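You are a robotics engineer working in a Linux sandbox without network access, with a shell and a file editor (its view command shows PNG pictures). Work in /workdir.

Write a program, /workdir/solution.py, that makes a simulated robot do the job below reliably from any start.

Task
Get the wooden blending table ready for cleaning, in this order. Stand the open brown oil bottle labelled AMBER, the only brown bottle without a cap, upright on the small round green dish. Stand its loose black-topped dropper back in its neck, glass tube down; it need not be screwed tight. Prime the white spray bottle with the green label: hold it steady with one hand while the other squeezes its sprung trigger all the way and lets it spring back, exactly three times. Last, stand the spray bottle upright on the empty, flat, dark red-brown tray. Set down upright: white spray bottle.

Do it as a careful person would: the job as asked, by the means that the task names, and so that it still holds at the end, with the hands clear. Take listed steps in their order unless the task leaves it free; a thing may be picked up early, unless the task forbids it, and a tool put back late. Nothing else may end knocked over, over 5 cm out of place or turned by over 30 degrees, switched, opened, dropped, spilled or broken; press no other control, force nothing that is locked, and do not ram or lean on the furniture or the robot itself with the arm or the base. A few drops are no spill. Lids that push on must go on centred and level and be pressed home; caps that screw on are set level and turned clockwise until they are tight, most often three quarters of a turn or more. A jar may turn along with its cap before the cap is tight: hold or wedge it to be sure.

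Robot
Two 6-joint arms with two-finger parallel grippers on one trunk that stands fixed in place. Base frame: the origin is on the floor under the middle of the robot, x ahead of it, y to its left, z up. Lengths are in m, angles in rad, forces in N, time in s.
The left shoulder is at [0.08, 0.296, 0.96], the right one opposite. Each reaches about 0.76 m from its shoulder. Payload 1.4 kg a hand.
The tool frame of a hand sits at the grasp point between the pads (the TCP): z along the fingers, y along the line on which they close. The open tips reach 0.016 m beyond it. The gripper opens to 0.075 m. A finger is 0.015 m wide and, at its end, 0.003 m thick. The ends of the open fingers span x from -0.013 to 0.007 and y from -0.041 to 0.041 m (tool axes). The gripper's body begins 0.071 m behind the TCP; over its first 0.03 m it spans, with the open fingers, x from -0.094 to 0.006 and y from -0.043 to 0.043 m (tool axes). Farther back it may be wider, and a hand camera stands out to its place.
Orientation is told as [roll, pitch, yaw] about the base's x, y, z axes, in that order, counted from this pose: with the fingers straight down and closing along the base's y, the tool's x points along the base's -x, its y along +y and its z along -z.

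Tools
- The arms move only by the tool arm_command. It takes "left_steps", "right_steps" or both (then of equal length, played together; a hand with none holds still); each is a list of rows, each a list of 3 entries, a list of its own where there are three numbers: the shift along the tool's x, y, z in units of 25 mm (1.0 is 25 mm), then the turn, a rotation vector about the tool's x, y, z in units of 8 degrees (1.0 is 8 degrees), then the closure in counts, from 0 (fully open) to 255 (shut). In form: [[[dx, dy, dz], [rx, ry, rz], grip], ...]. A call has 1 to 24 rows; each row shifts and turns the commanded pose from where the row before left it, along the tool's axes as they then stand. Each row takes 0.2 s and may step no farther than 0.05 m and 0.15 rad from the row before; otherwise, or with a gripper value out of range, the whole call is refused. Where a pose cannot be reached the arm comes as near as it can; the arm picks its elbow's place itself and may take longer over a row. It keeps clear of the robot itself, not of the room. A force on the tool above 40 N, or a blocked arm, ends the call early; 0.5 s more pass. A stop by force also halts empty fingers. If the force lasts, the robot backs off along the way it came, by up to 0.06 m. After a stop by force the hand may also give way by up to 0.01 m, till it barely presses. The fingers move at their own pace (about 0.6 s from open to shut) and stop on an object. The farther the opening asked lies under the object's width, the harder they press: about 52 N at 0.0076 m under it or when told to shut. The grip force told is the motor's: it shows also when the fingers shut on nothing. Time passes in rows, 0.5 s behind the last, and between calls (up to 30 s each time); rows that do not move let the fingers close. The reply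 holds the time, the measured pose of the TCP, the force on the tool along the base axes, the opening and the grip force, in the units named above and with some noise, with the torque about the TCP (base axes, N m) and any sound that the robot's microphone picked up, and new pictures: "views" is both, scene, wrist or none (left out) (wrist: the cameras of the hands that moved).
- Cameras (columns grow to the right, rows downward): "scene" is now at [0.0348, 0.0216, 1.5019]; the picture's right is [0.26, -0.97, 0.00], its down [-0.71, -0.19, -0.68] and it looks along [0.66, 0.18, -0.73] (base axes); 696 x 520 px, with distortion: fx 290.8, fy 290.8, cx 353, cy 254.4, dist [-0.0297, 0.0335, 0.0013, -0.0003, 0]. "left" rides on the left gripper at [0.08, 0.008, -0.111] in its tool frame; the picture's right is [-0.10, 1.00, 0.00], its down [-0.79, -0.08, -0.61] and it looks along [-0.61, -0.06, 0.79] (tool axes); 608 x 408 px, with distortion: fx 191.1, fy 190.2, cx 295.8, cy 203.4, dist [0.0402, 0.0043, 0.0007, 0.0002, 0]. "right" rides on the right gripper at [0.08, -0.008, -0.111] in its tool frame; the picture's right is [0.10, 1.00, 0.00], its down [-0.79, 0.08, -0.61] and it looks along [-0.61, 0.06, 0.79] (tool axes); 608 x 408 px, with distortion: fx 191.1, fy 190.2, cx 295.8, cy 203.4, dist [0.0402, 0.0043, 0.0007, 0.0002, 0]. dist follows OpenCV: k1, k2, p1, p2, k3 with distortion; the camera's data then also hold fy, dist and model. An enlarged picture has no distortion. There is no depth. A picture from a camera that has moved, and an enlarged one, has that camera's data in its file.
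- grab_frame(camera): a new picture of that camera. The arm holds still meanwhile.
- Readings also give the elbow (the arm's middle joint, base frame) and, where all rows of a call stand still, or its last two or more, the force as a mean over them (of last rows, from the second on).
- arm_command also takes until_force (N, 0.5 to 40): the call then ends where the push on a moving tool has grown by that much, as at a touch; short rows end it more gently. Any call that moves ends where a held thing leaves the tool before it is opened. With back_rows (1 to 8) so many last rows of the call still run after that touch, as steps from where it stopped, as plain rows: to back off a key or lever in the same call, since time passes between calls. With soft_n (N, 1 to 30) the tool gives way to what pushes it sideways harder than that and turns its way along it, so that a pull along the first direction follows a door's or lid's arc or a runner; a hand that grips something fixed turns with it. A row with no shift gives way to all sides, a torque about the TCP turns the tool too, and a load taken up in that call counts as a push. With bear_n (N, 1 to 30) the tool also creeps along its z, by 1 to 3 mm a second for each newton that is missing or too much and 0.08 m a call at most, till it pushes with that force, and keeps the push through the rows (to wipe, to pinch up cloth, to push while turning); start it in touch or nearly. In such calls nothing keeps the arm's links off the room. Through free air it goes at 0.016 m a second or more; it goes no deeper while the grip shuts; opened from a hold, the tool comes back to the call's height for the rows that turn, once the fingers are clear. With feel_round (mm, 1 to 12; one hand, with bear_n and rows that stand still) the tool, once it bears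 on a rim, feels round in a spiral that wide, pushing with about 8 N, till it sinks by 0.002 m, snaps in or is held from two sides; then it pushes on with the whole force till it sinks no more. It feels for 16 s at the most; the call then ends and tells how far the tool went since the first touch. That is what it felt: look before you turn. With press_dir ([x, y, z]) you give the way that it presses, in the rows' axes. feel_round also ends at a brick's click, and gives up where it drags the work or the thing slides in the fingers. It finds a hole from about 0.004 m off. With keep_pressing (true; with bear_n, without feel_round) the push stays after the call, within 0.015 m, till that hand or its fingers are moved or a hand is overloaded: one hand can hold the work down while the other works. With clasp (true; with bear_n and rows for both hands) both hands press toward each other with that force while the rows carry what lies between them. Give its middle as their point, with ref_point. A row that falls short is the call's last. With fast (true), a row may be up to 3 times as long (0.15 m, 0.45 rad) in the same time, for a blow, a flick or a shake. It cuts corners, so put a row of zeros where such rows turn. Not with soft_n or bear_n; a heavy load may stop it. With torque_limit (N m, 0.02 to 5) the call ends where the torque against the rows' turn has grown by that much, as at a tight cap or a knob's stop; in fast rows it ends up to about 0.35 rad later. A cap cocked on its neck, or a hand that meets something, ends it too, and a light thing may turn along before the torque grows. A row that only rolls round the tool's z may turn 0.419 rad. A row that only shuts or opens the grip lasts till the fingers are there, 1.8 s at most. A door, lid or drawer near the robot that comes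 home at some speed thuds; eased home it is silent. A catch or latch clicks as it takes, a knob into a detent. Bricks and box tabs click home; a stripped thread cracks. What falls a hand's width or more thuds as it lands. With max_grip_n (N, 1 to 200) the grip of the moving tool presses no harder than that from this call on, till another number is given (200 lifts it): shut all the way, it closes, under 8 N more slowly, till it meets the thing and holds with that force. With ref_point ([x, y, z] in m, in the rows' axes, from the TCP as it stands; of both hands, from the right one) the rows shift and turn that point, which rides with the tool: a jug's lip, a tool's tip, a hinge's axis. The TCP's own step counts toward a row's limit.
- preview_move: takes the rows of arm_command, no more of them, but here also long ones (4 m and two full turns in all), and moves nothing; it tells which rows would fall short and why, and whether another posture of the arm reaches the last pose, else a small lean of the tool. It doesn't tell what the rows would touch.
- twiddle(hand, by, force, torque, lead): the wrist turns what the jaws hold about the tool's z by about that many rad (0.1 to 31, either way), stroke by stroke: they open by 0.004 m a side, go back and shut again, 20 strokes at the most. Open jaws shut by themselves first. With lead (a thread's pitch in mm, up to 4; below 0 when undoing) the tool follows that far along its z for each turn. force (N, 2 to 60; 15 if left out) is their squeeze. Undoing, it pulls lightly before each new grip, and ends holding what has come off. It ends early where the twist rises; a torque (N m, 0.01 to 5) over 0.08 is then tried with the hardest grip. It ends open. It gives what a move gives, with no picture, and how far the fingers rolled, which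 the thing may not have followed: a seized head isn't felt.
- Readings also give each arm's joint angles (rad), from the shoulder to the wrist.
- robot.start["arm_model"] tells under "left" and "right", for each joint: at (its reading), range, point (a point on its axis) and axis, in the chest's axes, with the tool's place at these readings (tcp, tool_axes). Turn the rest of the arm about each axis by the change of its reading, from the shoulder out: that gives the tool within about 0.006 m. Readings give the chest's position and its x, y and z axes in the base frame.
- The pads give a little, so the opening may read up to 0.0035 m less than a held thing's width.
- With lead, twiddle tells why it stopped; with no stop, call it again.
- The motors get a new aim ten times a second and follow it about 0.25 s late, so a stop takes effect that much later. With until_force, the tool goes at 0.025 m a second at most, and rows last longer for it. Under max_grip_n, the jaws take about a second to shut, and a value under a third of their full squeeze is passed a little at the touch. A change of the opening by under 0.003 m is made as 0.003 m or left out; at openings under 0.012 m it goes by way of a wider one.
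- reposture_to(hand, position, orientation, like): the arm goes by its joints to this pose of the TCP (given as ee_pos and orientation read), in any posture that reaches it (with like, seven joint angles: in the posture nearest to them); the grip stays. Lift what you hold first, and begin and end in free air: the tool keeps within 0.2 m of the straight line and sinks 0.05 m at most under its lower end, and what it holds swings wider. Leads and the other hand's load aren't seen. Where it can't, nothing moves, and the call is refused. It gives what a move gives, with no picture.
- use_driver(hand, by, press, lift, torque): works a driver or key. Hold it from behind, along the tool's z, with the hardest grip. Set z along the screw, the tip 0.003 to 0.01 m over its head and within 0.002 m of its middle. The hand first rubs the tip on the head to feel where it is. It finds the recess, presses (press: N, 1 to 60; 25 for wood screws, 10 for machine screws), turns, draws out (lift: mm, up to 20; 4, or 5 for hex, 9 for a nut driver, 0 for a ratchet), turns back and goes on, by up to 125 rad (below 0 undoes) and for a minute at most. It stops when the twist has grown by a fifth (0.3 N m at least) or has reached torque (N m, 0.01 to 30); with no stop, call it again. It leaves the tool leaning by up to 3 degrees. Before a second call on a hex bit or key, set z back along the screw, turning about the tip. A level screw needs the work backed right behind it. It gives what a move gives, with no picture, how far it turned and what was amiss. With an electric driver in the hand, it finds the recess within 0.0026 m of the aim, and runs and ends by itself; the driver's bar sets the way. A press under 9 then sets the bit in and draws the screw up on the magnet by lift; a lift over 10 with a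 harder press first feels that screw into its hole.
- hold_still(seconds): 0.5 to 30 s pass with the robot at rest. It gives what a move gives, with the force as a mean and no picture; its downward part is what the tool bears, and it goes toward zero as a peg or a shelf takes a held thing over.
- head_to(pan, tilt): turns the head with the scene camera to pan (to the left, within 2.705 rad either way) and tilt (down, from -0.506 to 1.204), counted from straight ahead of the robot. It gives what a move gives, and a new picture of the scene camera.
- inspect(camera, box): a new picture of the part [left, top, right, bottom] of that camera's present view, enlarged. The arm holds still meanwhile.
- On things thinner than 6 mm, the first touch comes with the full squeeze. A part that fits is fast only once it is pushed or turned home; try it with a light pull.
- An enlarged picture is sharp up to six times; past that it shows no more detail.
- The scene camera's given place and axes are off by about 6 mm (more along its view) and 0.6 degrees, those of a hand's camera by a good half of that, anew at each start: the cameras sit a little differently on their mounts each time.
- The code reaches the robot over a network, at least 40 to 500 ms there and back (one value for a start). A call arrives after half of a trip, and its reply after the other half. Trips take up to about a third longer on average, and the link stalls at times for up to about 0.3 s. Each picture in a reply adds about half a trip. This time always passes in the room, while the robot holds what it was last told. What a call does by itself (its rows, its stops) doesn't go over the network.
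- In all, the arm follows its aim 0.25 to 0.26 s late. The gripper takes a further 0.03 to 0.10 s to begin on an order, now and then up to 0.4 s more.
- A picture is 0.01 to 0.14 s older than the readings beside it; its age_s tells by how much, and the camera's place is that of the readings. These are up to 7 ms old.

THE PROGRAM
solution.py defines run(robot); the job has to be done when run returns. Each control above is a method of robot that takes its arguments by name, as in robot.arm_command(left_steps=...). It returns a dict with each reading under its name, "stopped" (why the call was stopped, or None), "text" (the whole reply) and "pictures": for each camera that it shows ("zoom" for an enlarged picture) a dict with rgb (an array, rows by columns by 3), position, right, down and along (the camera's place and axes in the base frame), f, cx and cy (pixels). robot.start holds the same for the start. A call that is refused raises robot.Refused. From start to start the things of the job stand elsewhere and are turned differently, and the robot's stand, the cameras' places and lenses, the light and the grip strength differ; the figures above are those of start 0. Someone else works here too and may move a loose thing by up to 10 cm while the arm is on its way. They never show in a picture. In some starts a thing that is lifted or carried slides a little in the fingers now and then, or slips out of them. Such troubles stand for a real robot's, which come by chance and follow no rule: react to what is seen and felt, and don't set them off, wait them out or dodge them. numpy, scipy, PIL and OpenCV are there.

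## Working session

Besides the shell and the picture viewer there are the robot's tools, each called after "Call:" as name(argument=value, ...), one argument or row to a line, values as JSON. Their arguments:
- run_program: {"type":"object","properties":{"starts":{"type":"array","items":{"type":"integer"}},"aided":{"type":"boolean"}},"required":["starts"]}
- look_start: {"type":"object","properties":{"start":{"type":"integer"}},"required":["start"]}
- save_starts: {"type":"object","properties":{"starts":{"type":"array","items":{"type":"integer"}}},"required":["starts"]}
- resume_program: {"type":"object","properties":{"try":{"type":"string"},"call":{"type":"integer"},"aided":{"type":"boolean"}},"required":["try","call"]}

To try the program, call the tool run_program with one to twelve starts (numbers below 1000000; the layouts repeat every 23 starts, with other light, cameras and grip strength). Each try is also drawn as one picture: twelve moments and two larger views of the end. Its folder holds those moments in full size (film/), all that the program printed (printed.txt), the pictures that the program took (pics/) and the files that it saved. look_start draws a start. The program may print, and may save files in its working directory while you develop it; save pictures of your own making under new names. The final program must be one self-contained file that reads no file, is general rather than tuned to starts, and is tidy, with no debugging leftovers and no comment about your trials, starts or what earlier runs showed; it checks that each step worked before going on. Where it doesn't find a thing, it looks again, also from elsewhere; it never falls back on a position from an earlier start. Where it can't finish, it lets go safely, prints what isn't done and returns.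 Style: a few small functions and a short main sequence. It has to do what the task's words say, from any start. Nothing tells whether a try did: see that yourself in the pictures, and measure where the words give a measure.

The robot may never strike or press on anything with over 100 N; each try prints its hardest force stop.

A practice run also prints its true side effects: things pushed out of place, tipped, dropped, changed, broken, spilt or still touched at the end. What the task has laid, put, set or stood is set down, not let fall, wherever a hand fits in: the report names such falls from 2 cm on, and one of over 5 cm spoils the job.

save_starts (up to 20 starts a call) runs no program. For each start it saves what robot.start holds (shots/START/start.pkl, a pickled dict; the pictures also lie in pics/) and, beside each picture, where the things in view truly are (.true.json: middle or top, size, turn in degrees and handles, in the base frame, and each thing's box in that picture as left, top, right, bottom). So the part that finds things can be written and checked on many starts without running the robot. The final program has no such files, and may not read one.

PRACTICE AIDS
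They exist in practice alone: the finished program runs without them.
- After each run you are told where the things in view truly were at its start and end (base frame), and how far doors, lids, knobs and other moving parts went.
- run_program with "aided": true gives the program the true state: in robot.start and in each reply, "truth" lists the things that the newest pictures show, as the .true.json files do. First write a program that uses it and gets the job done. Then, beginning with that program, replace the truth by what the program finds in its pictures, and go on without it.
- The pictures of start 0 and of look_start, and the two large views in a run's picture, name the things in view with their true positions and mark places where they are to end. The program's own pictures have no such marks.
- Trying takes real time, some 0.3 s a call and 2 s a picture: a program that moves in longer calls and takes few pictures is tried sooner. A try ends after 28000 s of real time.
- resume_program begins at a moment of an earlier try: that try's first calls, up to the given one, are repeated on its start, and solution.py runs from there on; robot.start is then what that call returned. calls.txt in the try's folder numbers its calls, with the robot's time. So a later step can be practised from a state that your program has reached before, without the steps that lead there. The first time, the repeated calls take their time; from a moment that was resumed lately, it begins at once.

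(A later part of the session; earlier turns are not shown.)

```bash
cd /workdir && cat src/50_arm* src/60_plan*
```

```text
# ---------------------------------------------------------------- the arms
# A stance is a level-handed pose of the TCP: x, y, z, heading, pitch.

OPEN, SHUT = 0.075, 255
PIVOT = np.array([0, 0, 0.22])  # from where a hand's unread tilt begins to its TCP
FINGER = np.array([(6, 0, 16), (-9, 0, 16), (-13, 0, 0), (-24, 0, -20), (-46, 0, -43), (-69, 0, -58), (-94, 0, -68),
                   (6, 0, -68), (6, 3, 16), (6, 9, -20), (6, 20, -68), (-46, 20, -68), (-94, 14, -68)]) / 1000
PALM = lattice([-94, -44, 6], [-43, 0, 43], [-71, -98])
WRIST = np.array([(-44, 0, -115, 30), (-44, 0, -160, 38), (-90, 0, -166, 36), (82, 0, -119, 17), (45, 0, -120, 8),
                  (12, 0, -121, 8)]) / 1000


def hand_parts(opening):
    return [(FINGER + [0, opening / 2, 0]) * [1, side, 1] for side in (1, -1)] + [PALM]


def hand_balls(opening=OPEN):
    """The hand as balls (x, y, z, radius) in the tool frame."""
    points = np.vstack(hand_parts(opening))
    return np.vstack([np.c_[points, np.full(len(points), 0.004)], WRIST])


def pose_at(stance):
    stance = np.asarray(stance)
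    return Pose(stance[..., :3], rot(stance[..., 3:4] * UP) @ rot(stance[..., 4:5] * [0, 1, 0]) @ FINGERS_AHEAD)


def stance_of(pose):
    heading = bearing(np.cross(pose.R[:, 1], UP))
    return np.r_[pose.p, heading, np.arctan2(-pose.R[2, 2], pose.R[:, 2] @ level(heading))]


def linkage(base, poses):
    """For many poses: whether the arm reaches them, its strain, and balls along its links."""
    x, y, z = np.moveaxis(poses.R, -1, 0)
    wrist = poses.p - 0.1663 * z - 0.044 * x - base
    out = unit(wrist * [1, 1, 0])
    side = np.cross(UP, out)
    bend, pitch = np.arcsin((z * side).sum(1).clip(-1, 1)), np.arctan2(-z[:, 2], (z * out).sum(1))
    roll, radius = np.arctan2((x * side).sum(1), (y * side).sum(1)), (wrist * out).sum(1)
    far, high = radius - 0.02 - 0.074 * np.cos(pitch), wrist[:, 2] + 0.074 * np.sin(pitch)
    span = np.hypot(far, high)
    upper = np.arctan2(high, far) + np.arccos(((0.264 ** 2 + span ** 2 - 0.2522 ** 2) / (0.528 * span)).clip(-1, 1))
    elbow_far, elbow_high = 0.264 * np.cos(upper), 0.264 * np.sin(upper)
    flex = pitch + np.arctan2(high - elbow_high, far - elbow_far) - 0.24
    reached = ((span < 0.508) & (span > 0.17) & (radius > 0.07) & (out[:, 0] > 0.1) & (upper < 2.7)
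               & (np.abs(flex) < 1.42) & (np.abs(bend) < 1.2) & (np.abs(roll) < 1.95))
    elbow, joint = (base + (0.02 + f)[:, None] * out + h[:, None] * UP for f, h in ((elbow_far, elbow_high), (far, high)))
    links = [elbow + t * (joint - elbow) for t in np.linspace(0, 1, 5)] + [(elbow + base) / 2]
    balls = np.dstack([np.stack(links, 1), np.full((len(span), len(links)), 0.05)])
    return reached, bend ** 2 + 0.5 * ramp(span, 0.47, 0.51), balls


class Arm:
    """One arm. Its pose is the reading, corrected by what the cameras last showed."""

    def __init__(self, robot, side):
        self.robot, self.side = robot, side
        outward = 1 if side == "left" else -1
        self.base = np.array([0.06, 0.3 * outward, 0.96])
        self.home = np.r_[self.base + 0.2 * level(30 * DEG * outward) + 0.19 * UP, 30 * DEG * outward, 40 * DEG]
        self.reply, self.grip = robot.start, 0
        self.turn, self.shift, self.shifts = np.eye(3), np.zeros(3), []
        self.command = self.reading

    @property
    def reading(self):
        turn = Rotation.from_euler("xyz", self.reply[self.side + "_orientation"]).as_matrix()
        return Pose(np.array(self.reply[self.side + "_ee_pos"]), turn @ FINGERS_DOWN)

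    @property
    def pose(self):
        p, R = self.reading
        return Pose(p + self.shift + R @ (self.turn @ PIVOT - PIVOT), R @ self.turn)

    @property
    def lead(self):
        """How far the command lies ahead of the tool; it grows with the load on the soft joints."""
        return within(self.reading, self.command)

    @property
    def width(self):
        return self.reply[self.side + "_width"]

    @property
    def balls(self):
        """The hand and the links as balls, where they are now."""
        own, pose = hand_balls(self.width), self.pose
        return np.vstack([np.c_[place(pose, own[:, :3]), own[:, 3]], linkage(self.base + self.shift, Pose(pose.p[None], pose.R[None]))[2][0]])

    def send(self, rows, **options):
        self.reply = self.robot.arm_command(**{self.side + "_steps": rows}, **options)
        astray = self.grip < SHUT and np.linalg.norm(rotvec(self.lead.R)) > 4 * DEG
        if astray or self.reply["stopped"]:  # the command was cut short
            self.command = self.reading
        if self.reply["stopped"]:
            raise Setback(f"the {self.side} arm was stopped: {self.reply['stopped']}")

    def follow(self, way, step):
        poses = [self.pose] + paced([self.pose] + way, step)
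        for first in range(0, len(poses) - 1, 24):
            rows = []
            for last, pose in zip(poses[first:], poses[first + 1:first + 25]):
                shift, turn, axes = pose.p - last.p, pose.R @ last.R.T, self.command.R
                rows.append([(shift @ axes / 0.025).tolist(), (rotvec(turn) @ axes / (8 * DEG)).tolist(), self.grip])
                self.command = Pose(self.command.p + shift, turn @ axes)
            self.send(rows)

    def move(self, goal, step=0.015, near=None):
        """Go straight to goal; with near, correct till the hand has come to rest that near it."""
        self.follow([goal], step)
        for _ in range(4 if near else 0):
            if np.linalg.norm(goal.p - self.pose.p) > near:
                self.follow([goal], step)

    def ease(self, goal, lead):
        """Go toward goal while the command falls back to the given lead, so that a support takes the load over."""
        rest = riding(self.reading, lead)
        self.move(Pose(goal.p + rest.p - self.command.p, rest.R @ self.command.R.T @ goal.R), step=0.008)

    def jaws(self, opening, force=30):
        self.grip = int(round(SHUT * (1 - opening / OPEN)))
        self.send([[[0, 0, 0], [0, 0, 0], self.grip]], max_grip_n=force)


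# ---------------------------------------------------------------- planning
# An obstacle is an upright rounded block: x, y, yaw, half length, half width, rounding, bottom, top.

BLOCKS = {  # ahead of the middle, half length, half width, rounding, bottom, top
    "bottle": [(0, 0, 0, 0.022, 0, 0.093)],
    "dropper": [(0, 0, 0, 0.018, 0, 0.112)],
    "dish": [(0, 0, 0, 0.03, -0.1, -0.005)],
    "tray": [(0, 0.065, 0.045, 0, -0.1, -0.005)],
    "spray": [(0, 0.022, 0, 0.03, 0, 0.14), (0, 0, 0, 0.026, 0.14, 0.2), (0.01, 0.038, 0, 0.014, 0.2, 0.27)],
}
LOADS = {  # the carried thing as balls
    "bottle": np.array([(0, 0, z, 22) for z in (25, 65)]) / 1000,
    "dropper": np.array([(0, 0, z, 8) for z in (8, 35, 70)]) / 1000,
    "spray": np.array([(x, 0, z, 30) for x in (-22, 22) for z in (32, 70, 110)] + [(x, 0, 245, 25) for x in (-20, 38)]) / 1000,
}

# height on the thing, distance short of its axis, pitch, heading from the thing's x, jaw opening, width when
# held, force, stand-off behind and above, how much the planner dislikes it, and offset along the thing's x.
Grasp = namedtuple("Grasp", "height short pitch heading opening width force back up cost ahead", defaults=[0])
AROUND = np.arange(0, 360, 10) * DEG
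BODY = [Grasp(0.065, 0.012, 20 * DEG, h, OPEN, 0.058, 45, 0.095, 0.05, 0) for h in (0, np.pi)]
GRASPS = {
    "bottle": [Grasp(0.056, 0, p * DEG, h, OPEN, 0.043, 20, 0.075, 0.05, (35 - p) / 50)
               for p in (20, 25, 30, 35) for h in AROUND],
    "dropper": [Grasp(0.076, 0, p * DEG, h, OPEN, 0.027, 20, 0.05, 0.08, (45 - p) / 50)
                for p in (25, 30, 35, 40, 45) for h in AROUND],
    "spray": BODY + [Grasp(0.188, 0.004, 0, h * DEG, 0.056, 0.029, 45, 0.085, 0, 0.3 + (abs(h) > 80))
                     for h in range(-90, 91, 15)],
}
LIFT = {"bottle": 0.024, "dropper": 0.112, "spray": 0.04}
PINCHES = [Grasp(0.204, 0.003, 10 * DEG, h, OPEN, 0.05, 60, 0.07, 0, 0, 0.013) for h in (-np.pi / 2, np.pi / 2)]
TIGHT, ROOMY = 0.014, 0.04
Carry = namedtuple("Carry", "arm kind grasp goal")


def yaw_of(pose):
    return bearing(pose.R[:, 0])


def blocks_of(kind, pose):
    yaw = yaw_of(pose)
    return [(*(pose.p + ahead * level(yaw))[:2], yaw, *size, pose.p[2] + low, pose.p[2] + high)
            for ahead, *size, low, high in BLOCKS[kind]]


def gaps(balls, blocks):
    """The distance from each ball to the nearest block."""
    x, y, z, radius = np.moveaxis(balls, -1, 0)
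    least = np.ones_like(x)
    for bx, by, yaw, long, wide, rounding, low, high in blocks:
        c, s = np.cos(yaw), np.sin(yaw)
        along, across = np.abs((x - bx) * c + (y - by) * s) - long, np.abs((y - by) * c - (x - bx) * s) - wide
        beside, above = np.hypot(along.clip(0), across.clip(0)) - rounding, np.maximum(low - z, z - high)
        least = np.minimum(least, np.hypot(beside.clip(0), above.clip(0)) + np.maximum(beside, above).clip(None, 0))
    return least - radius


def room(arm, stances, blocks, load=None):
    """For each stance, the clearance of arm and load (-1 out of reach) and the arm's strain."""
    poses = pose_at(stances.reshape(-1, 5))
    reached, strain, links = linkage(arm.base + arm.shift, poses)
    own = hand_balls() if load is None else np.vstack([hand_balls(0.05), load])
    hand = np.dstack([poses.p[reached, None] + own[:, :3] @ poses.R[reached].transpose(0, 2, 1),
                      np.tile(own[:, 3], (reached.sum(), 1))])
    floor = (hand[..., 2] - hand[..., 3]).min(1) - TABLE + 0.02
    clear = np.full(len(reached), -1.0)
    clear[reached] = np.minimum(gaps(np.hstack([hand, links[reached]]), blocks).min(1), floor)
    return clear.reshape(stances.shape[:-1]), strain.reshape(stances.shape[:-1])


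def sweep(arm, a, b, shares):
    """Stances from a to b, swinging about the arm's base."""
    def polar(s):
        d = s[..., :2] - arm.base[:2]
        yaw = np.arctan2(d[..., 1], d[..., 0])
        bend = (s[..., 3] - yaw + np.pi) % (2 * np.pi) - np.pi
        return np.stack([yaw, np.hypot(d[..., 0], d[..., 1]), s[..., 2], bend, s[..., 4]], -1)[..., None, :]

    yaw, far, z, bend, pitch = np.moveaxis(polar(a) + shares[:, None] * (polar(b) - polar(a)), -1, 0)
    return np.stack([arm.base[0] + far * np.cos(yaw), arm.base[1] + far * np.sin(yaw), z, yaw + bend, pitch], -1)


def route(arm, a, b, blocks, load=None):
    """The clearance and the stances of a roomy, short way from a to b; a load stays level and at its height."""
    direct = room(arm, sweep(arm, a, b, np.linspace(0.05, 1, 40)), blocks, load)[0].min()
    if direct > ROOMY:
        return direct, [a, b]
    shares, luck = np.linspace(0, 1, 20), np.random.default_rng(0)
    scatter = np.linspace(0, 1.4, 250)[:, None] * ([0.09, 0.09, 0.07, 0.35, 0.15] if load is None else [0.08, 0.08, 0, 0.3, 0])
    vias = sweep(arm, a, b, np.array([0.5])) + luck.normal(size=scatter.shape) * scatter
    ways = np.hstack([sweep(arm, a, vias, shares), sweep(arm, vias, b, shares)])
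    clear = room(arm, ways[:, 2:], blocks, load)[0]
    strides = np.linalg.norm(np.diff(ways[:, 1:], axis=1) * [1, 1, 1, 0.2, 0.2], axis=2)
    costs = (strides * (1 + 40 * np.exp(-clear.clip(-0.03) / 0.015))).sum(1) + 300 * (TIGHT - clear.min(1)).clip(0)
    return clear[costs.argmin()].min(), [a, vias[costs.argmin()], b]


def grasp_stance(grasp, pose):
    heading = yaw_of(pose) + grasp.heading
    return np.r_[place(pose, np.array([grasp.ahead, 0, grasp.height])) - grasp.short * level(heading), heading, grasp.pitch]


def stand_off(grasp, stance):
    """Where the hand waits and looks before it closes in, and where it goes after letting go."""
    heading = stance[..., 3:4]
    return stance + np.concatenate([-grasp.back * np.cos(heading), -grasp.back * np.sin(heading),
                                    0 * heading + grasp.up, 0 * heading, 0 * heading], -1)


def raised(stance, by):
    return stance + np.multiply.outer(by, [0, 0, 1, 0, 0])


def load_of(kind, grasp):
    hand = pose_at(grasp_stance(grasp, standing([0, 0])))
    return np.c_[(LOADS[kind][:, :3] + TABLE * UP - hand.p) @ hand.R, LOADS[kind][:, 3]]


def merit(arm, grasp, stances, blocks, lifts=0.0):
    """How good it is to grasp or let go at each stance: roomy and unstrained; -inf where it can't be done."""
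    off = stand_off(grasp, stances)
    clear, strain = room(arm, np.stack([stances, off, (stances + off) / 2, raised(stances, lifts)], -2), blocks)
    clear = clear.min(-1)
    return np.where(clear > TIGHT, 60 * clear.clip(None, ROOMY) - strain.max(-1), -np.inf)


def put_merits(arm, kind, grasp, goals, blocks):
    """How good each goal is for a thing held with this grasp."""
    feet, headings = np.array([g.p for g in goals]), np.array([yaw_of(g) for g in goals]) + grasp.heading
    ahead = np.c_[np.cos(headings), np.sin(headings), 0 * headings]
    puts = np.c_[feet + grasp.height * UP - grasp.short * ahead, headings, 0 * headings + grasp.pitch]
    merits = merit(arm, grasp, puts, blocks, LIFT[kind] + TABLE - feet[:, 2])
    if kind == "dropper":  # the head and the hand have to see the tube from different sides
        merits -= 4 * ramp(np.abs(np.cross(ahead, unit(feet * [1, 1, 0]))[:, 2]), 0.65, 0.2)
    return merits


def hover(kind, grasp, pose):
    """The stance in which the thing is carried over this pose."""
    return raised(grasp_stance(grasp, pose), LIFT[kind] + TABLE - pose.p[2])


def plan_carry(arms, kind, pose, goals, costs, blocks, target):
    """The best arm, grasp and goal to carry a thing with, or None. target: the blocks of what it goes onto."""
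    options, around = [], blocks + target
    for arm in arms:
        for grasp in GRASPS[kind]:
            pick = grasp_stance(grasp, pose)
            if np.cos(pick[3] - bearing(pick[:3] - arm.base)) > 0.2:
                first = merit(arm, grasp, pick, around, LIFT[kind]) - grasp.cost
                total = first + put_merits(arm, kind, grasp, goals, blocks) - costs if first > -np.inf else np.array([first])
                options += [(total[k], arm, grasp, goals[k]) for k in np.argsort(-total)[:3] if total[k] > -np.inf]
    for _, arm, grasp, goal in sorted(options, key=lambda option: -option[0])[:12]:
        ways = [(arm.home, stand_off(grasp, grasp_stance(grasp, pose)), around + blocks_of(kind, pose)),
                (hover(kind, grasp, pose), hover(kind, grasp, goal), blocks, load_of(kind, grasp)),
                (stand_off(grasp, grasp_stance(grasp, goal)), arm.home, around + blocks_of(kind, goal))]
        if all(route(arm, *way)[0] > TIGHT for way in ways):
            return Carry(arm, kind, grasp, goal)
    return None


def priming_merits(arms, poses, blocks):
    """For each pose of the spray bottle, the merit of the best way to prime it, and that way."""
    def merits_of(arm, grasp):
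        return merit(arm, grasp, np.array([grasp_stance(grasp, pose) for pose in poses]), blocks)

    ways = [(holder, hold, squeezer, pinch) for holder, squeezer in (arms, arms[::-1]) for hold in BODY for pinch in PINCHES
            if np.sin(hold.heading - pinch.heading) * squeezer.base[1] > 0]
    merits = [merits_of(*way[:2]) + merits_of(*way[2:]) for way in ways]
    return np.max(merits, 0), [ways[k] for k in np.argmax(merits, 0)]
```

```bash
cd /workdir && cat src/65_bench* src/70_moves*
```

```text
# ---------------------------------------------------------------- cameras and what they have shown

WOOD = (190, 135, 86)
BALL = turned((700, -700), (1000, 0), (700, 700))[::4]
FOUND = {"spray": 0.5, "dropper": 0.5, "bottle": 0.42, "dish": 0.6, "tray": 0.55}  # the least quality of a fit
HIDDEN_BY = {"spray": [], "dropper": ["spray"], "bottle": ["spray", "dropper"], "dish": ["spray", "bottle"], "tray": ["spray"]}


class Camera:
    """The scene camera, or the camera of an arm, whose pose it corrects."""

    def __init__(self, robot, arms, arm=None):
        self.robot, self.arms, self.arm = robot, arms, arm
        self.name = arm.side if arm else "scene"
        self.woods = []

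    def look(self, picture=None):
        """Take a picture and square it with the room."""
        self.picture = picture or self.robot.grab_frame(camera=self.name)["pictures"][self.name]
        told = View(self.picture)
        self.woods += wood_colour(told)
        hands = [place(self.arm.reading, part) for part in hand_parts(self.arm.width)] if self.arm else []
        self.turn = squaring(told, uncovered(told, hands))
        if self.arm:
            self.arm.turn = self.arm.reading.R.T @ self.turn @ self.arm.reading.R
        return self.sight(self.picture)

    def view(self, picture):
        if not self.arm:
            return View(picture, self.turn)
        mount = picture["position"] - self.arm.reading.p
        return View(picture, self.turn, self.arm.pose.p + self.turn @ mount - picture["position"])

    def sight(self, picture, covers=()):
        own = [place(arm.pose, part) for arm in self.arms for part in hand_parts(arm.width)]
        if not self.arm:
            own += [ball[:3] + ball[3] * BALL for arm in self.arms for ball in arm.balls if ball[3] > 0.01]
        return Sight(self.view(picture), np.median(self.woods or [WOOD], 0), own + list(covers))

    def zoom(self, points, margin, covers=()):
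        """An enlarged sight of these points and a margin round them."""
        view = self.view(self.picture)
        pixels = view.pixels(np.vstack([points + margin * side * axis for axis in view.axes[:2] for side in (1, -1)]))
        low, high = pixels.min(0).clip(0, view.size), pixels.max(0).clip(0, view.size)
        half = max(((high - low) / view.size).max(), 1 / 6) * view.size / 2
        middle = ((low + high) / 2).clip(half, view.size - half)
        box = [int(v) for v in np.r_[middle - half, middle + half]]
        return self.sight(self.robot.inspect(camera=self.name, box=box)["pictures"]["zoom"], covers)


def cloud_of(kind, pose):
    return place(pose, np.vstack([cloud for _, cloud in SHAPES[kind]]))


def spread_of(across, up, tilt=0.001, yaw=0.001):
    return np.array([across, across, up, tilt, tilt, yaw])


def locate(sight, kind, guess, reach, up=0.0003, yaws=(0,)):
    """Pose and quality of an upright thing near guess: within reach on the level, about up in height, at these turns."""
    shape = SHAPES[kind]
    ray = unit(place(guess, middle_of(shape)) - sight.view.position)
    depths = np.linspace(-reach, reach, 7) if up > 0.001 else [0]
    starts = [slide(sight, shape, Pose(guess.p + d * ray, rot(UP * yaw) @ guess.R), reach) for yaw in yaws for d in depths]
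    found = []
    for _, start in sorted(starts, key=lambda s: -s[0])[:4]:
        spread = spread_of(reach, up, yaw=0.2 if kind in YAWS and up < 0.001 else 0.001)
        pose, quality = fit([sight], shape, Pose(guess.p, start.R), spread, start)
        found.append((pose, (quality + slide(sight, shape, pose, 0.002)[0]) / 2))
    return max(found, key=lambda f: f[1] + 0.3 * shown(sight, kind, f[0]))


def shown(sight, kind, pose):
    """The share of a thing that nothing known hides in this sight."""
    return sight.shows(sight.view.pixels(cloud_of(kind, pose))).mean()


class Bench:
    """The robot, and what it knows of the table and of the job."""

    def __init__(self, robot):
        self.robot = robot
        self.arms = [Arm(robot, side) for side in ("left", "right")]
        self.scene = Camera(robot, self.arms)
        self.cameras = {arm: Camera(robot, self.arms, arm) for arm in self.arms}
        self.things, self.seen, self.clutter, self.edge, self.load = {}, set(), [], 0.0, None
        self.placed, self.seated, self.strokes, self.clearings = {}, False, 0, 0

    def blocks(self, *without):
        return self.clutter + [b for kind, pose in self.things.items() if kind not in without for b in blocks_of(kind, pose)]

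    def close_up(self, camera, kind, pose, margin):
        """An enlarged sight of a thing, without what is carried, stands on it or, for the head, before it."""
        def hides(where):
            return apart(where, pose) < 0.04 or camera is self.scene and np.hypot(*where.p[:2]) < np.hypot(*pose.p[:2])

        before = [(other, where) for other, where in self.things.items() if other in HIDDEN_BY[kind] and hides(where)]
        before += [(self.load.kind, self.load.pose)] if self.load else []
        return camera.zoom(cloud_of(kind, pose), margin, [place(where, part) for other, where in before for _, part in SHAPES[other]])

    def find(self, camera, sight, kind):
        """Look for a thing, first where it was; it is forgotten if that place is in view and empty."""
        last, hidden = self.things.pop(kind, None), False
        if last:
            close = self.close_up(camera, kind, last, 0.03)
            pose, quality = locate(close, kind, last, 0.02)
            hidden = shown(close, kind, last) < 0.5
            if quality > (0.35 if apart(pose, last) < 0.012 else 0.6) and (kind != "spray" or quality > 0.55):
                self.things[kind] = pose
                return True
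        for guess in map(standing, candidates(sight, kind) + ([last.p] if last else [])):
            close = self.close_up(camera, kind, guess, 0.04)
            pose, quality = locate(close, kind, guess, 0.035, yaws=YAWS.get(kind, [0]))
            if quality > FOUND[kind] and not (kind == "bottle" and capped(close, pose)):
                self.things[kind] = pose
                return True
        if hidden:
            self.things[kind] = last
        return False

    def survey(self, kinds=tuple(HIDDEN_BY)):
        sight = self.scene.look(self.robot.head_to(pan=0.05, tilt=0.8)["pictures"]["scene"])
        self.seen = self.seen - set(kinds) | {kind for kind in kinds if self.find(self.scene, sight, kind)}
        if len(kinds) > 1:
            self.edge = front_edge(sight)
            self.clutter = clutter(sight, self.edge, self.things)


# ---------------------------------------------------------------- handling

SEAT = {"dish": 0.004, "bottle": 0.020, "tray": 0.004}  # from a target's foot up to the foot of what it bears
CAGE = 0.036  # an opening that leaves the dropper's collar loose between the pads


def travel(bench, arm, goal, without=(), load=None):
    """Go to a stance, round the things and the other arm."""
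    others = [(x, y, 0, 0, 0, r, z - r, z + r) for other in bench.arms if other is not arm for x, y, z, r in other.balls[::2]]
    here, blocks = stance_of(arm.pose), bench.blocks(*without) + others
    clear, stances = route(arm, here, goal, blocks, load)
    if clear < min(0.002, room(arm, here, blocks, load)[0] - 0.002):
        raise Setback(f"the {arm.side} arm has no clear way")
    for a, b in zip(stances, stances[1:]):
        way = sweep(arm, a, b, np.linspace(0.05, 1, 20))
        legs = 1 if load is None else 1 + int(np.linalg.norm((way[-1] - way[0]) * [12, 12, 0, 3.5, 0]))
        for leg in np.array_split(way, legs):
            arm.follow(list(map(Pose, *pose_at(leg))), 0.04 if load is None else 0.02)


def leave_start(arm):
    arm.follow([pose_at([0.22, arm.pose.p[1], 1.12, 0, 50 * DEG]), pose_at(arm.home)], 0.04)


def confirm(bench, kind):
    """Check with the scene camera, unless the arms hide it, that a thing still stands where it stood."""
    known = bench.things[kind]
    close = bench.close_up(bench.scene, kind, known, 0.03)
    if kind in bench.seen and shown(close, kind, known) > 0.5:
        seen, quality = locate(close, kind, known, 0.012)
        if quality < 0.3 or apart(seen, known) > 0.008:
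            raise Setback(f"the {kind} has been moved")


def sight_in(bench, arm, kind, reach):
    """Correct the arm's pose by where its camera shows a thing of the table."""
    camera, known = bench.cameras[arm], bench.things[kind]
    camera.look()
    seen, quality = locate(bench.close_up(camera, kind, known, reach), kind, known, reach, up=0.015)
    if quality < 0.25 or np.linalg.norm(seen.p - known.p) > reach + 0.012:
        raise Setback(f"the {kind} is not in front of the hand")
    arm.shift = arm.shift + known.p - seen.p


def close_in(bench, arm, kind, grasp, stance):
    """Bring the open fingers to a stance at a thing, looking twice; the tall spray bottle is best seen from afar."""
    arm.jaws(grasp.opening)
    travel(bench, arm, stand_off(grasp, stance))
    confirm(bench, kind)
    sight_in(bench, arm, kind, 0.032)
    arm.move(pose_at(stand_off(grasp, stance)), near=0.004)
    if kind != "spray":
        arm.move(pose_at(stance), near=0.003)
    sight_in(bench, arm, kind, 0.012)
    arm.shifts.append(arm.shift)
    arm.move(pose_at(stance), near=0.002)
    if np.linalg.norm(arm.pose.p - stance[:3]) > 0.009:
        raise Setback(f"the {arm.side} hand did not get to the {kind}")


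def take_hold(bench, arm, kind, grasp):
    close_in(bench, arm, kind, grasp, grasp_stance(grasp, bench.things[kind]))
    arm.jaws(0, grasp.force)
    if abs(arm.width - grasp.width) > 0.007:
        raise Setback(f"the fingers did not get the {kind}")


def let_go(bench, arm, grasp):
    arm.jaws(grasp.opening)
    bench.load = None
    arm.move(pose_at(stand_off(grasp, stance_of(arm.pose))))
    travel(bench, arm, arm.home)
    arm.shift = np.median(arm.shifts or [np.zeros(3)], 0)


class Load:
    """A thing in a hand."""

    def __init__(self, bench, arm, kind, grasp):
        self.bench, self.arm, self.kind, self.grasp = bench, arm, kind, grasp
        self.source, bench.load = bench.things.pop(kind), self
        self.local, self.unloaded = within(arm.pose, self.source), arm.lead

    @property
    def pose(self):
        return riding(self.arm.pose, self.local)

    @property
    def held(self):
        return abs(self.arm.width - self.grasp.width) < 0.008

    def hand_for(self, goal):
        return riding(goal, within(self.pose, self.arm.pose))

    def move(self, goal, **options):
        self.arm.move(self.hand_for(goal), **options)

    def lift(self):
        """Take the weight up little by little, so that the thing stays upright, then raise it."""
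        start = self.pose
        for _ in range(20):
            if self.pose.p[2] < start.p[2] + 0.006 and self.held:
                self.move(shifted(start, 0.012 * UP))
        self.move(Pose(np.r_[start.p[:2], TABLE + LIFT[self.kind]], start.R), near=0.004)

    def carry_over(self, goal, target):
        travel(self.bench, self.arm, hover(self.kind, self.grasp, goal), [target], load_of(self.kind, self.grasp))

    def sight_by_hand(self, target, reach):
        """Measure where the bottle or dropper sits in the fingers and where it is over its target."""
        bench, camera, shape = self.bench, self.bench.cameras[self.arm], SHAPES[self.kind]
        if target:
            sight_in(bench, self.arm, target, reach)
        else:
            camera.look()
        close = camera.zoom(cloud_of(self.kind, self.pose), 0.02)
        spread = spread_of(0.004, 0.004, 0.03)
        pose = fit([close], shape, self.pose, spread, slide(close, shape, self.pose, 0.012)[1])[0]
        if self.kind == "dropper":
            tube = place(pose, np.outer([-0.02, 0.06], UP))
            lines = [(sight, tube_line(sight, pose, 0.008)) for sight in (camera.zoom(tube, 0.015), bench.scene.zoom(tube, 0.015))]
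            pose = fit([close], shape, self.pose, spread, pose, lines)[0]
        self.local = within(self.arm.pose, pose)

    def sight_by_head(self, reach):
        """Measure where the spray bottle is and how it hangs in the fingers."""
        self.bench.cameras[self.arm].look()
        close = self.bench.scene.zoom(cloud_of("spray", self.pose), reach + 0.01)
        seen, quality = locate(close, "spray", self.pose, reach)
        if quality > 0.3:
            seen = fit([close], SHAPES["spray"], self.pose, spread_of(reach, 0.0003, 0.02, 0.2), seen)[0]
            grasped = self.grasp.height * UP
            self.arm.shift = self.arm.shift + place(seen, grasped) - place(self.pose, grasped)
            self.local = within(self.arm.pose, seen)

    def sight(self, target, reach):
        if not self.held:
            raise Setback(f"the {self.kind} has slipped out")
        if self.kind == "spray":
            self.sight_by_head(reach)
        else:
            self.sight_by_hand(target, reach)

    def align(self, goal, target, above, near):
        """Bring the thing to stand square over goal."""
        for reach in (0.03, 0.01, 0.01, 0.01):
            self.sight(target, reach)
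            if reach < 0.03 and apart(self.pose, goal) < near:
                return
            self.move(shifted(goal, above * UP), near=0.0012)

    def lower(self, goal):
        """Go down till something bears the thing."""
        self.move(shifted(goal, 0.006 * UP), step=0.008, near=0.004)
        self.arm.ease(self.hand_for(shifted(goal, -0.005 * UP)), self.unloaded)
        rest = self.pose
        self.local = within(self.arm.pose, Pose(np.r_[rest.p[:2], goal.p[2]], rest.R))
        if rest.p[2] > goal.p[2] + 0.008:
            raise Setback(f"the {self.kind} came to rest too high")

    def thread(self, goal):
        """Lead the dropper's tube down the neck till the collar is at the rim."""
        for height in (0.073, 0.066, 0.06, 0.052, 0.035, 0.02):
            self.move(shifted(goal, height * UP), step=0.008)
            if self.pose.p[2] > goal.p[2] + height + 0.007:
                raise Setback("the tube missed the neck")
        self.move(shifted(goal, 0.0095 * UP), step=0.008, near=0.001)

    def set_down(self, goal, target):
        """Carry the thing over goal and lower it there; the fingers stay shut."""
        self.carry_over(goal, target)
        if target:
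            confirm(self.bench, target)
        if target == "bottle":
            self.align(goal, target, 0.08, 0.0012)
            self.thread(goal)
        else:
            self.align(goal, target, 0.018, 0.003 if target else 0.008)
            self.lower(goal)
        if target == "tray":
            self.sight(target, 0.015)
            if apart(self.pose, goal) > 0.01:
                raise Setback("the spray bottle is not in the middle of the tray")
        self.bench.things[self.kind], self.bench.load = goal, None


def collar_down(bench, arm):
    """Whether the hand's camera shows the dropper upright, with its collar down over the neck."""
    sight_in(bench, arm, "bottle", 0.006)
    seat = shifted(bench.things["bottle"], SEAT["bottle"] * UP)
    close = bench.cameras[arm].zoom(cloud_of("dropper", seat), 0.02)
    pose, quality = fit([close], SHAPES["dropper"], seat, spread_of(0.002, 0.002, 0.03))
    return quality > 0.6 and lean(pose) < 5 * DEG and pose.p[2] < seat.p[2] + 0.005


def settle(bench, arm, stance):
    """Leave the collar loose on the rim and nudge it from both sides till it sinks over the neck."""
    arm.jaws(CAGE)
    middle, ahead = pose_at(raised(stance, 0.004)), level(stance[3])
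    for _ in range(8):
        bench.seated = collar_down(bench, arm)
        if bench.seated:
            return
        for along, aside in ((-3, -8), (3, -8), (3, 8), (-3, 8), (0, 0)):
            arm.move(shifted(middle, (along * ahead + aside * middle.R[:, 1]) / 1000), step=0.006, near=0.002)
```

```bash
cd /workdir && cat src/80_main* dev/hook.py dev/build.sh dev/p.sh
```

```text
# ---------------------------------------------------------------- choosing where things go

def seats(bench, target):
    """The poses in which a thing may stand on or in its target, and what each costs."""
    askew = np.tile(np.arange(-15, 16, 5), 2) * DEG if target == "tray" else 0 * AROUND
    turns = askew + np.repeat([0, np.pi], 7) if target == "tray" else AROUND
    foot, axes = bench.things[target]
    return [Pose(foot + SEAT[target] * UP, axes @ rot(UP * turn)) for turn in turns], 3 * np.abs(askew)


def hidden_place(bench):
    """A point of the table that the spray bottle hides from the head."""
    return bench.things["spray"].p * [1.4, 1.4, 1]


def shadow(bench):
    """A block for whatever may stand behind the spray bottle, as long as a thing is missing."""
    if len(bench.things) == len(SHAPES) or "spray" not in bench.things:
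        return []
    foot = bench.things["spray"].p
    return [(*(foot + 0.28 * level(bearing(foot)))[:2], bearing(foot), 0.17, 0.02, 0.02, TABLE, TABLE + 0.11)]


def free_spots(bench, kind):
    """Poses on the bare table, well away from its edge and from the other things."""
    blocks, radius = bench.blocks(kind) + shadow(bench), 0.075 if kind == "spray" else 0.05
    points = [(x, y) for x in np.arange(bench.edge + 0.07, 0.62, 0.03) for y in np.arange(-0.24, 0.25, 0.03)
              if gaps(np.array([(x, y, TABLE + z, radius) for z in (-0.02, 0.05)]), blocks).min() > 0]
    return [standing(point, yaw) for point in points for yaw in YAWS.get(kind, AROUND)]


def plan_move(bench, kind, goals, costs, target=None):
    onto = blocks_of(target, bench.things[target]) if target else []
    blocks = bench.blocks(kind, target) + (shadow(bench) if kind == "spray" else [])
    return plan_carry(bench.arms, kind, bench.things[kind], goals, costs, blocks, onto)


def onward_merits(bench, poses):
    """For each pose of the spray bottle, how well it can be taken from there to the tray."""
    blocks, best = bench.blocks("spray", "tray"), np.full(len(poses), -np.inf)
    for arm in bench.arms:
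        for grasp in GRASPS["spray"]:
            put = put_merits(arm, "spray", grasp, seats(bench, "tray")[0], blocks).max()
            if put > -np.inf:
                best = np.maximum(best, put + put_merits(arm, "spray", grasp, poses, blocks) - grasp.cost)
    return best


def nearness(poses, a, b):
    """For each pose, 1 if it stands on the line from a to b, down to 0 at some distance from it."""
    points, way = np.array([pose.p - a for pose in poses])[:, :2], (b - a)[:2]
    share = (points @ way / (way @ way + 1e-9)).clip(0, 1)
    return ramp(np.linalg.norm(points - share[:, None] * way, axis=1), 0.24, 0.06)


# ---------------------------------------------------------------- the steps

def new_seat(load, target):
    """Find the target again and choose a seat on it that suits the grasp, or None."""
    bench = load.bench
    bench.survey([target])
    if target not in bench.seen:
        load.carry_over(load.source, target)
        bench.survey([target])
    if target not in bench.things:
        return None
    goals, costs = seats(bench, target)
    merits = put_merits(load.arm, load.kind, load.grasp, goals, bench.blocks(target)) - costs
    return goals[merits.argmax()] if merits.max() > -np.inf else None


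def carry(bench, plan, target=None):
    """Take a thing to its goal; if that can't be done, put it back."""
    if not plan:
        raise Setback("there is no way to reach and carry the thing")
    arm, kind, grasp, goal = plan
    take_hold(bench, arm, kind, grasp)
    load = Load(bench, arm, kind, grasp)
    for attempt in range(7):
        try:
            load.lift()
            if attempt and target:
                goal = new_seat(load, target)
            if not goal or attempt > 3:
                goal, target = load.source, None
            load.set_down(goal, target)
            break
        except Setback as trouble:
            print(trouble)
            if not load.held:
                raise Setback(f"the {kind} is no longer in the hand") from None
    if target == "bottle":
        settle(bench, arm, grasp_stance(grasp, goal))
    let_go(bench, arm, grasp)


def clear_away(bench):
    """Stand the spray bottle where it neither hides nor hinders the other things."""
    bench.clearings += 1
    spots = free_spots(bench, "spray")
    bottle, dish, dropper = (bench.things[kind].p if kind in bench.things else hidden_place(bench)
                             for kind in ("bottle", "dish", "dropper"))
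    lines = [(0 * UP, bottle), (0 * UP, dish), (0 * UP, dropper), (bottle, dish), (dropper, dish)]
    costs = 8 * np.max([nearness(spots, *line) for line in lines], 0)
    costs += 8 * np.array([apart(spot, bench.things["spray"]) < 0.06 for spot in spots])
    costs -= 0.3 * priming_merits(bench.arms, spots, bench.blocks("spray"))[0].clip(-1)
    carry(bench, plan_move(bench, "spray", spots, costs))


def restand_spray(bench):
    """Stand the spray bottle where both hands can prime it and from where it can go to the tray."""
    spots = free_spots(bench, "spray")
    merits = np.array([-2 * apart(spot, bench.things["spray"]) for spot in spots])
    if bench.strokes < 3:
        merits += priming_merits(bench.arms, spots, bench.blocks("spray"))[0]
    keep = np.argsort(-merits)[:400 if bench.strokes < 3 else None]
    spots, merits = [spots[k] for k in keep], merits[keep]
    if "tray" in bench.things:
        merits += 0.5 * onward_merits(bench, spots).clip(-4)
    carry(bench, plan_move(bench, "spray", spots, -merits))


def search(bench, kind):
    """Look for a thing with the hands' cameras."""
    for arm in bench.arms:
        for heading in (-30 * DEG * np.sign(arm.base[1]), 0):
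            travel(bench, arm, np.r_[arm.base + 0.24 * level(heading) + 0.19 * UP, heading, 40 * DEG])
            found = bench.find(bench.cameras[arm], bench.cameras[arm].look(), kind)
            travel(bench, arm, arm.home)
            if found:
                return
    raise Setback(f"the {kind} is not to be seen")


def bring(bench, kind, target):
    """Put a thing onto or into its target, or else do what must come before that."""
    missing = [other for other in (SHAPES if kind == "bottle" else (kind, target)) if other not in bench.things]
    may_clear = kind != "spray" and "spray" in bench.things and bench.clearings < 2
    if missing and may_clear and not bench.clearings:
        return clear_away(bench)
    for other in missing:
        search(bench, other)
    plan = plan_move(bench, kind, *seats(bench, target), target)
    if plan:
        carry(bench, plan, target)
    elif may_clear:
        clear_away(bench)
    elif kind == "spray":
        restand_spray(bench)
    else:
        spots = free_spots(bench, kind)
        costs = np.array([10 * (abs(spot.p[1]) + apart(spot, bench.things[target])) for spot in spots])
        carry(bench, plan_move(bench, kind, spots, costs))


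def seat_dropper(bench):
    if not placed(bench, "dropper", "bottle"):
        return bring(bench, "dropper", "bottle")
    goals, blocks = seats(bench, "bottle")[0], bench.blocks("dropper", "bottle")
    luck, grasp = np.random.default_rng(), GRASPS["dropper"][72]
    merits = np.array([put_merits(arm, "dropper", grasp, goals, blocks) + 2 * luck.random(len(goals)) for arm in bench.arms])
    if merits.max() == -np.inf:
        raise Setback("the dropper is out of reach")
    side, k = np.unravel_index(merits.argmax(), merits.shape)
    arm, stance = bench.arms[side], grasp_stance(grasp, goals[k])
    close_in(bench, arm, "bottle", grasp, raised(stance, 0.004))
    settle(bench, arm, stance)
    let_go(bench, arm, grasp)


def prime(bench):
    """One hand holds the body while the other pinches the trigger against the collar and lets it spring back."""
    if "spray" not in bench.things:
        search(bench, "spray")
    (merit_here,), (way,) = priming_merits(bench.arms, [bench.things["spray"]], bench.blocks("spray"))
    if merit_here < 1.5:
        return restand_spray(bench)
    holder, hold, squeezer, pinch = way
    take_hold(bench, holder, "spray", hold)
    close_in(bench, squeezer, "spray", pinch, grasp_stance(pinch, bench.things["spray"]))
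    while bench.strokes < 3:
        squeezer.jaws(0, pinch.force)
        if abs(squeezer.width - pinch.width) > 0.007:
            raise Setback("the fingers did not get the trigger")
        bench.strokes += 1
        squeezer.jaws(OPEN)
    let_go(bench, squeezer, pinch)
    let_go(bench, holder, hold)


def placed(bench, kind, target):
    """Whether a thing stood on or in its target when both were last seen."""
    if kind in bench.things and target in bench.things:
        local = within(bench.things[target], bench.things[kind])
        base = place(local, SHAPES["spray"][0][1][:48])
        bench.placed[kind] = (np.abs(base[:, :2]) < [0.069, 0.049]).all() if target == "tray" else np.hypot(*local.p[:2]) < 0.014
    return bench.placed.get(kind, False)


def withdraw(bench):
    """Open the hands, the higher one first, and take them clear of the table."""
    for arm in sorted(bench.arms, key=lambda arm: -arm.pose.p[2]):
        for _ in range(2):
            try:
                if np.linalg.norm(arm.pose.p - arm.home[:3]) > 0.06:
                    let_go(bench, arm, BODY[0])
                break
            except Setback as trouble:
                print(trouble)


TURNS = 16
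STEPS = [
    ("stand the bottle on the dish", lambda b: placed(b, "bottle", "dish"), lambda b: bring(b, "bottle", "dish")),
    ("stand the dropper in the neck", lambda b: placed(b, "dropper", "bottle") and b.seated, seat_dropper),
    ("prime the spray bottle", lambda b: b.strokes == 3, prime),
    ("stand the spray bottle on the tray", lambda b: placed(b, "spray", "tray"), lambda b: bring(b, "spray", "tray")),
]


def run(robot):
    bench = Bench(robot)
    for arm in bench.arms:
        leave_start(arm)
    for turns_left in range(TURNS, -1, -1):
        bench.survey()
        to_do = [(name, act) for name, done, act in STEPS if not done(bench)]
        if not to_do or not turns_left:
            break
        try:
            to_do[0][1](bench)
        except Setback as trouble:
            print(trouble)
            withdraw(bench)
    print("Not done: " + "; ".join(name for name, _ in to_do) if to_do else "Done.")


# ================= DEV HOOK
import pickle, time as _time
np.set_printoptions(precision=3, suppress=True, linewidth=170)
LOG = []; TRUTH = {}; _KEY = {'dropper bottle':'bottle','card dish':'dish','dropper cap':'dropper','trigger bottle of glass cleaner':'spray','card tray':'tray'}
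_HALF = dict(bottle=.0465, dish=.005, dropper=.055, spray=.135, tray=.006)
class Spy:
    def __init__(s, robot): s.robot = robot; s.start = robot.start; s.Refused = robot.Refused; s.n = 0; s.t = 0; s.note(robot.start)
    def note(s, r):
        s.t = r.get('time_s', s.t)
        if r.get('pictures'):
            new = {}
            for t in r.get('truth', []) or []:
                k = 'trigger' if t['name'] == 'spray bottle trigger' else _KEY.get(t['name'])
                if k: new.setdefault(k, []).append(t)
            TRUTH.update(new)
            for P in r['pictures'].values(): P['call'] = s.n
    def __getattr__(s, name):
        def call(**k):
            r = getattr(s.robot, name)(**k); s.n += 1; s.note(r)
            if name == 'arm_command':
                side = 'left' if 'left_steps' in k else 'right'
                LOG.append(dict(what='cmd', n=s.n, side=side, rows=k.get(side+'_steps'), r={a:b for a,b in r.items() if a not in ('pictures','truth')}))
                pass
            if r.get('stopped') or r.get('heard'): say('TEXT', r.get('heard'), r.get('stopped'))
            return r
        return call
def true_of(k, p):
    return min(TRUTH.get(k) or [dict(centre=[np.nan]*3, yaw=0, tilt=0)], key=lambda t: np.linalg.norm(np.array(t['centre'])-p))
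def off(k, pose):
    t = true_of(k, pose.p)
    return f"-true {((place(pose, _HALF[k]*UP)-t['centre'])*1000).round(1)} lean {lean(pose)/DEG:.1f}/{t['tilt']}" + (f" yaw {yaw_of(pose)/DEG:.0f}/{t['yaw']%360-180:.0f}" if k in YAWS else '')
OUT = open('log.txt', 'w')
def say(*a): print(f'#{SPY.n} t{SPY.t:.0f}', *a, flush=True, file=OUT)
_vinit = View.__init__
def _v(self, picture, turn=np.eye(3), shift=np.zeros(3)):
    _vinit(self, picture, turn, shift); self.args = (picture, turn, shift)
View.__init__ = _v
_sinit = Sight.__init__
def _s(self, view, wood, covers=()):
    _sinit(self, view, wood, covers); self.args = (view.args, wood, list(covers))
Sight.__init__ = _s
def _plain(p): return None if p is None else (p.p, p.R)
_locate = locate; _fit = fit; _DEPTH = [0]
def _kind(shape): return next((k for k, v in SHAPES.items() if v is shape), '?')
def locate(sight, kind, guess, reach, **k):
    _DEPTH[0] += 1; pose, q = _locate(sight, kind, guess, reach, **k); _DEPTH[0] -= 1
    LOG.append(dict(what='locate', n=SPY.n, sights=[sight.args], kind=kind, guess=_plain(guess), reach=reach, k=k, pose=_plain(pose), q=q, truth=dict(TRUTH)))
    say(f'  locate {kind} q{q:.2f} -guess', ((pose.p-guess.p)*1000).round(1), off(kind, pose))
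    return pose, q
def fit(sights, shape, guess, spread, start=None, lines=()):
    pose, q = _fit(sights, shape, guess, spread, start, lines)
    if not _DEPTH[0]:
        kind = _kind(shape)
        LOG.append(dict(what='fit', n=SPY.n, sights=[s.args for s in sights], kind=kind, guess=_plain(guess), spread=spread, start=_plain(start), lines=[(s.args, l) for s, l in lines], pose=_plain(pose), q=q, truth=dict(TRUTH)))
        say(f'  fit {kind} q{q:.2f} -guess', ((pose.p-guess.p)*1000).round(1), off(kind, pose))
    return pose, q
_lower = Load.lower
def _l(self, goal):
    say('lower from', ((self.pose.p-goal.p)*1000).round(1))
    try: _lower(self, goal)
    finally: say('lowered to', ((self.pose.p-goal.p)*1000).round(1))
Load.lower = _l
_jaws = Arm.jaws
def _j(self, opening, force=30):
    _jaws(self, opening, force)
    if force == PINCHES[0].force or getattr(self, 'pinched', 0):
        self.pinched = force == PINCHES[0].force
        if 'truth' in self.robot.start:
            self.robot.grab_frame(camera=self.side); t = true_of('spray', self.pose.p)
            say('PINCH', self.width, TRUTH.get('trigger', [{}])[0].get('now'), t['centre'], t['tilt'], t['yaw'])
    if opening == 0: say('shut', self.side, self.width, self.reply[self.side+'_gripper_force'], 'shift', (self.shift*1000).round(1), 'turn', (rotvec(self.turn)/DEG).round(1))
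Arm.jaws = _j
_tube = tube_line
def tube_line(sight, pose, reach):
    r = _tube(sight, pose, reach); d = ((r[1]-sight.view.pixels(place(pose, r[0])))*r[2]).sum(1)
    say('  tube px', d[[0,-1]].round(1), 'sure', r[3].mean().round(2)); return r
_sight = Load.sight
def _ls(self, target, reach):
    _sight(self, target, reach)
    if target:
        a, b = true_of(self.kind, self.pose.p), true_of(target, self.pose.p)
        est = place(self.pose, _HALF[self.kind]*UP) - self.bench.things[target].p - _HALF[target]*UP
        say('REL est', (est*1000).round(1), 'err', ((est-np.array(a['centre'])+b['centre'])*1000).round(1))
Load.sight = _ls
_carry = carry
def carry(bench, plan, target=None):
    if plan: say('PLAN', plan.kind, '->', target, plan.arm.side, f'z{plan.grasp.height} p{plan.grasp.pitch/DEG:.0f} h{(yaw_of(bench.things[plan.kind])+plan.grasp.heading)/DEG:.0f}->{(yaw_of(plan.goal)+plan.grasp.heading)/DEG:.0f}', bench.things[plan.kind].p[:2], plan.goal.p[:2])
    _carry(bench, plan, target)
_survey = Bench.survey
def _sv(self, *a):
    _survey(self, *a); say('SURVEY', 'unseen', [k for k in SHAPES if k not in self.seen], 'gone', [k for k in SHAPES if k not in self.things], 'edge', round(self.edge, 3), 'clutter', len(self.clutter))
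    LOG.append(dict(what='state', n=SPY.n, things={k: _plain(p) for k, p in self.things.items()}, clutter=self.clutter, edge=self.edge, truth=dict(TRUTH)))
Bench.survey = _sv
_cd = collar_down
def collar_down(bench, arm):
    r = _cd(bench, arm); p = bench.things['bottle'].p; a, b = true_of('dropper', p), true_of('bottle', p)
    say('COLLAR', r, 'true', ((np.array(a['centre']) - b['centre']) * 1000).round(), a['tilt'], b['tilt']); return r
_si = sight_in
def sight_in(bench, arm, kind, reach):
    _si(bench, arm, kind, reach)
    if reach > .02: say('HAND', arm.side, 'shift', (arm.shift*1000).round(1), 'turn', (rotvec(arm.turn)/DEG).round(1))
_init = Setback.__init__
def _sb(self, *a):
    _init(self, *a); say('SETBACK', *a)
Setback.__init__ = _sb
_run = run
def run(robot):
    global SPY
    SPY = Spy(robot)
    try: _run(SPY)
    except Exception:
        import traceback; print(traceback.format_exc()[-900:])
    finally:
        pickle.dump(LOG, open('log.pkl', 'wb'))
TURNS = 9
#!/bin/bash
# build.sh [extra files]: solution.py = src + extras
cd /workdir; cat src/*.py "$@" > solution.py; python -m py_compile solution.py && wc -l solution.py
#!/bin/bash
# p.sh RUN [pattern]: key lines of a run's logs
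D='PLAN|SETBACK|COLLAR|unseen \[.[a-z]|Error|TEXT [^c]'
for d in /workdir/runs/$(printf %03d $1)_*; do echo "== $d"; grep -E "${2:-$D}" $(ls $d/log.txt $d/printed.txt 2>/dev/null | head -1) | cut -c1-170; done
```

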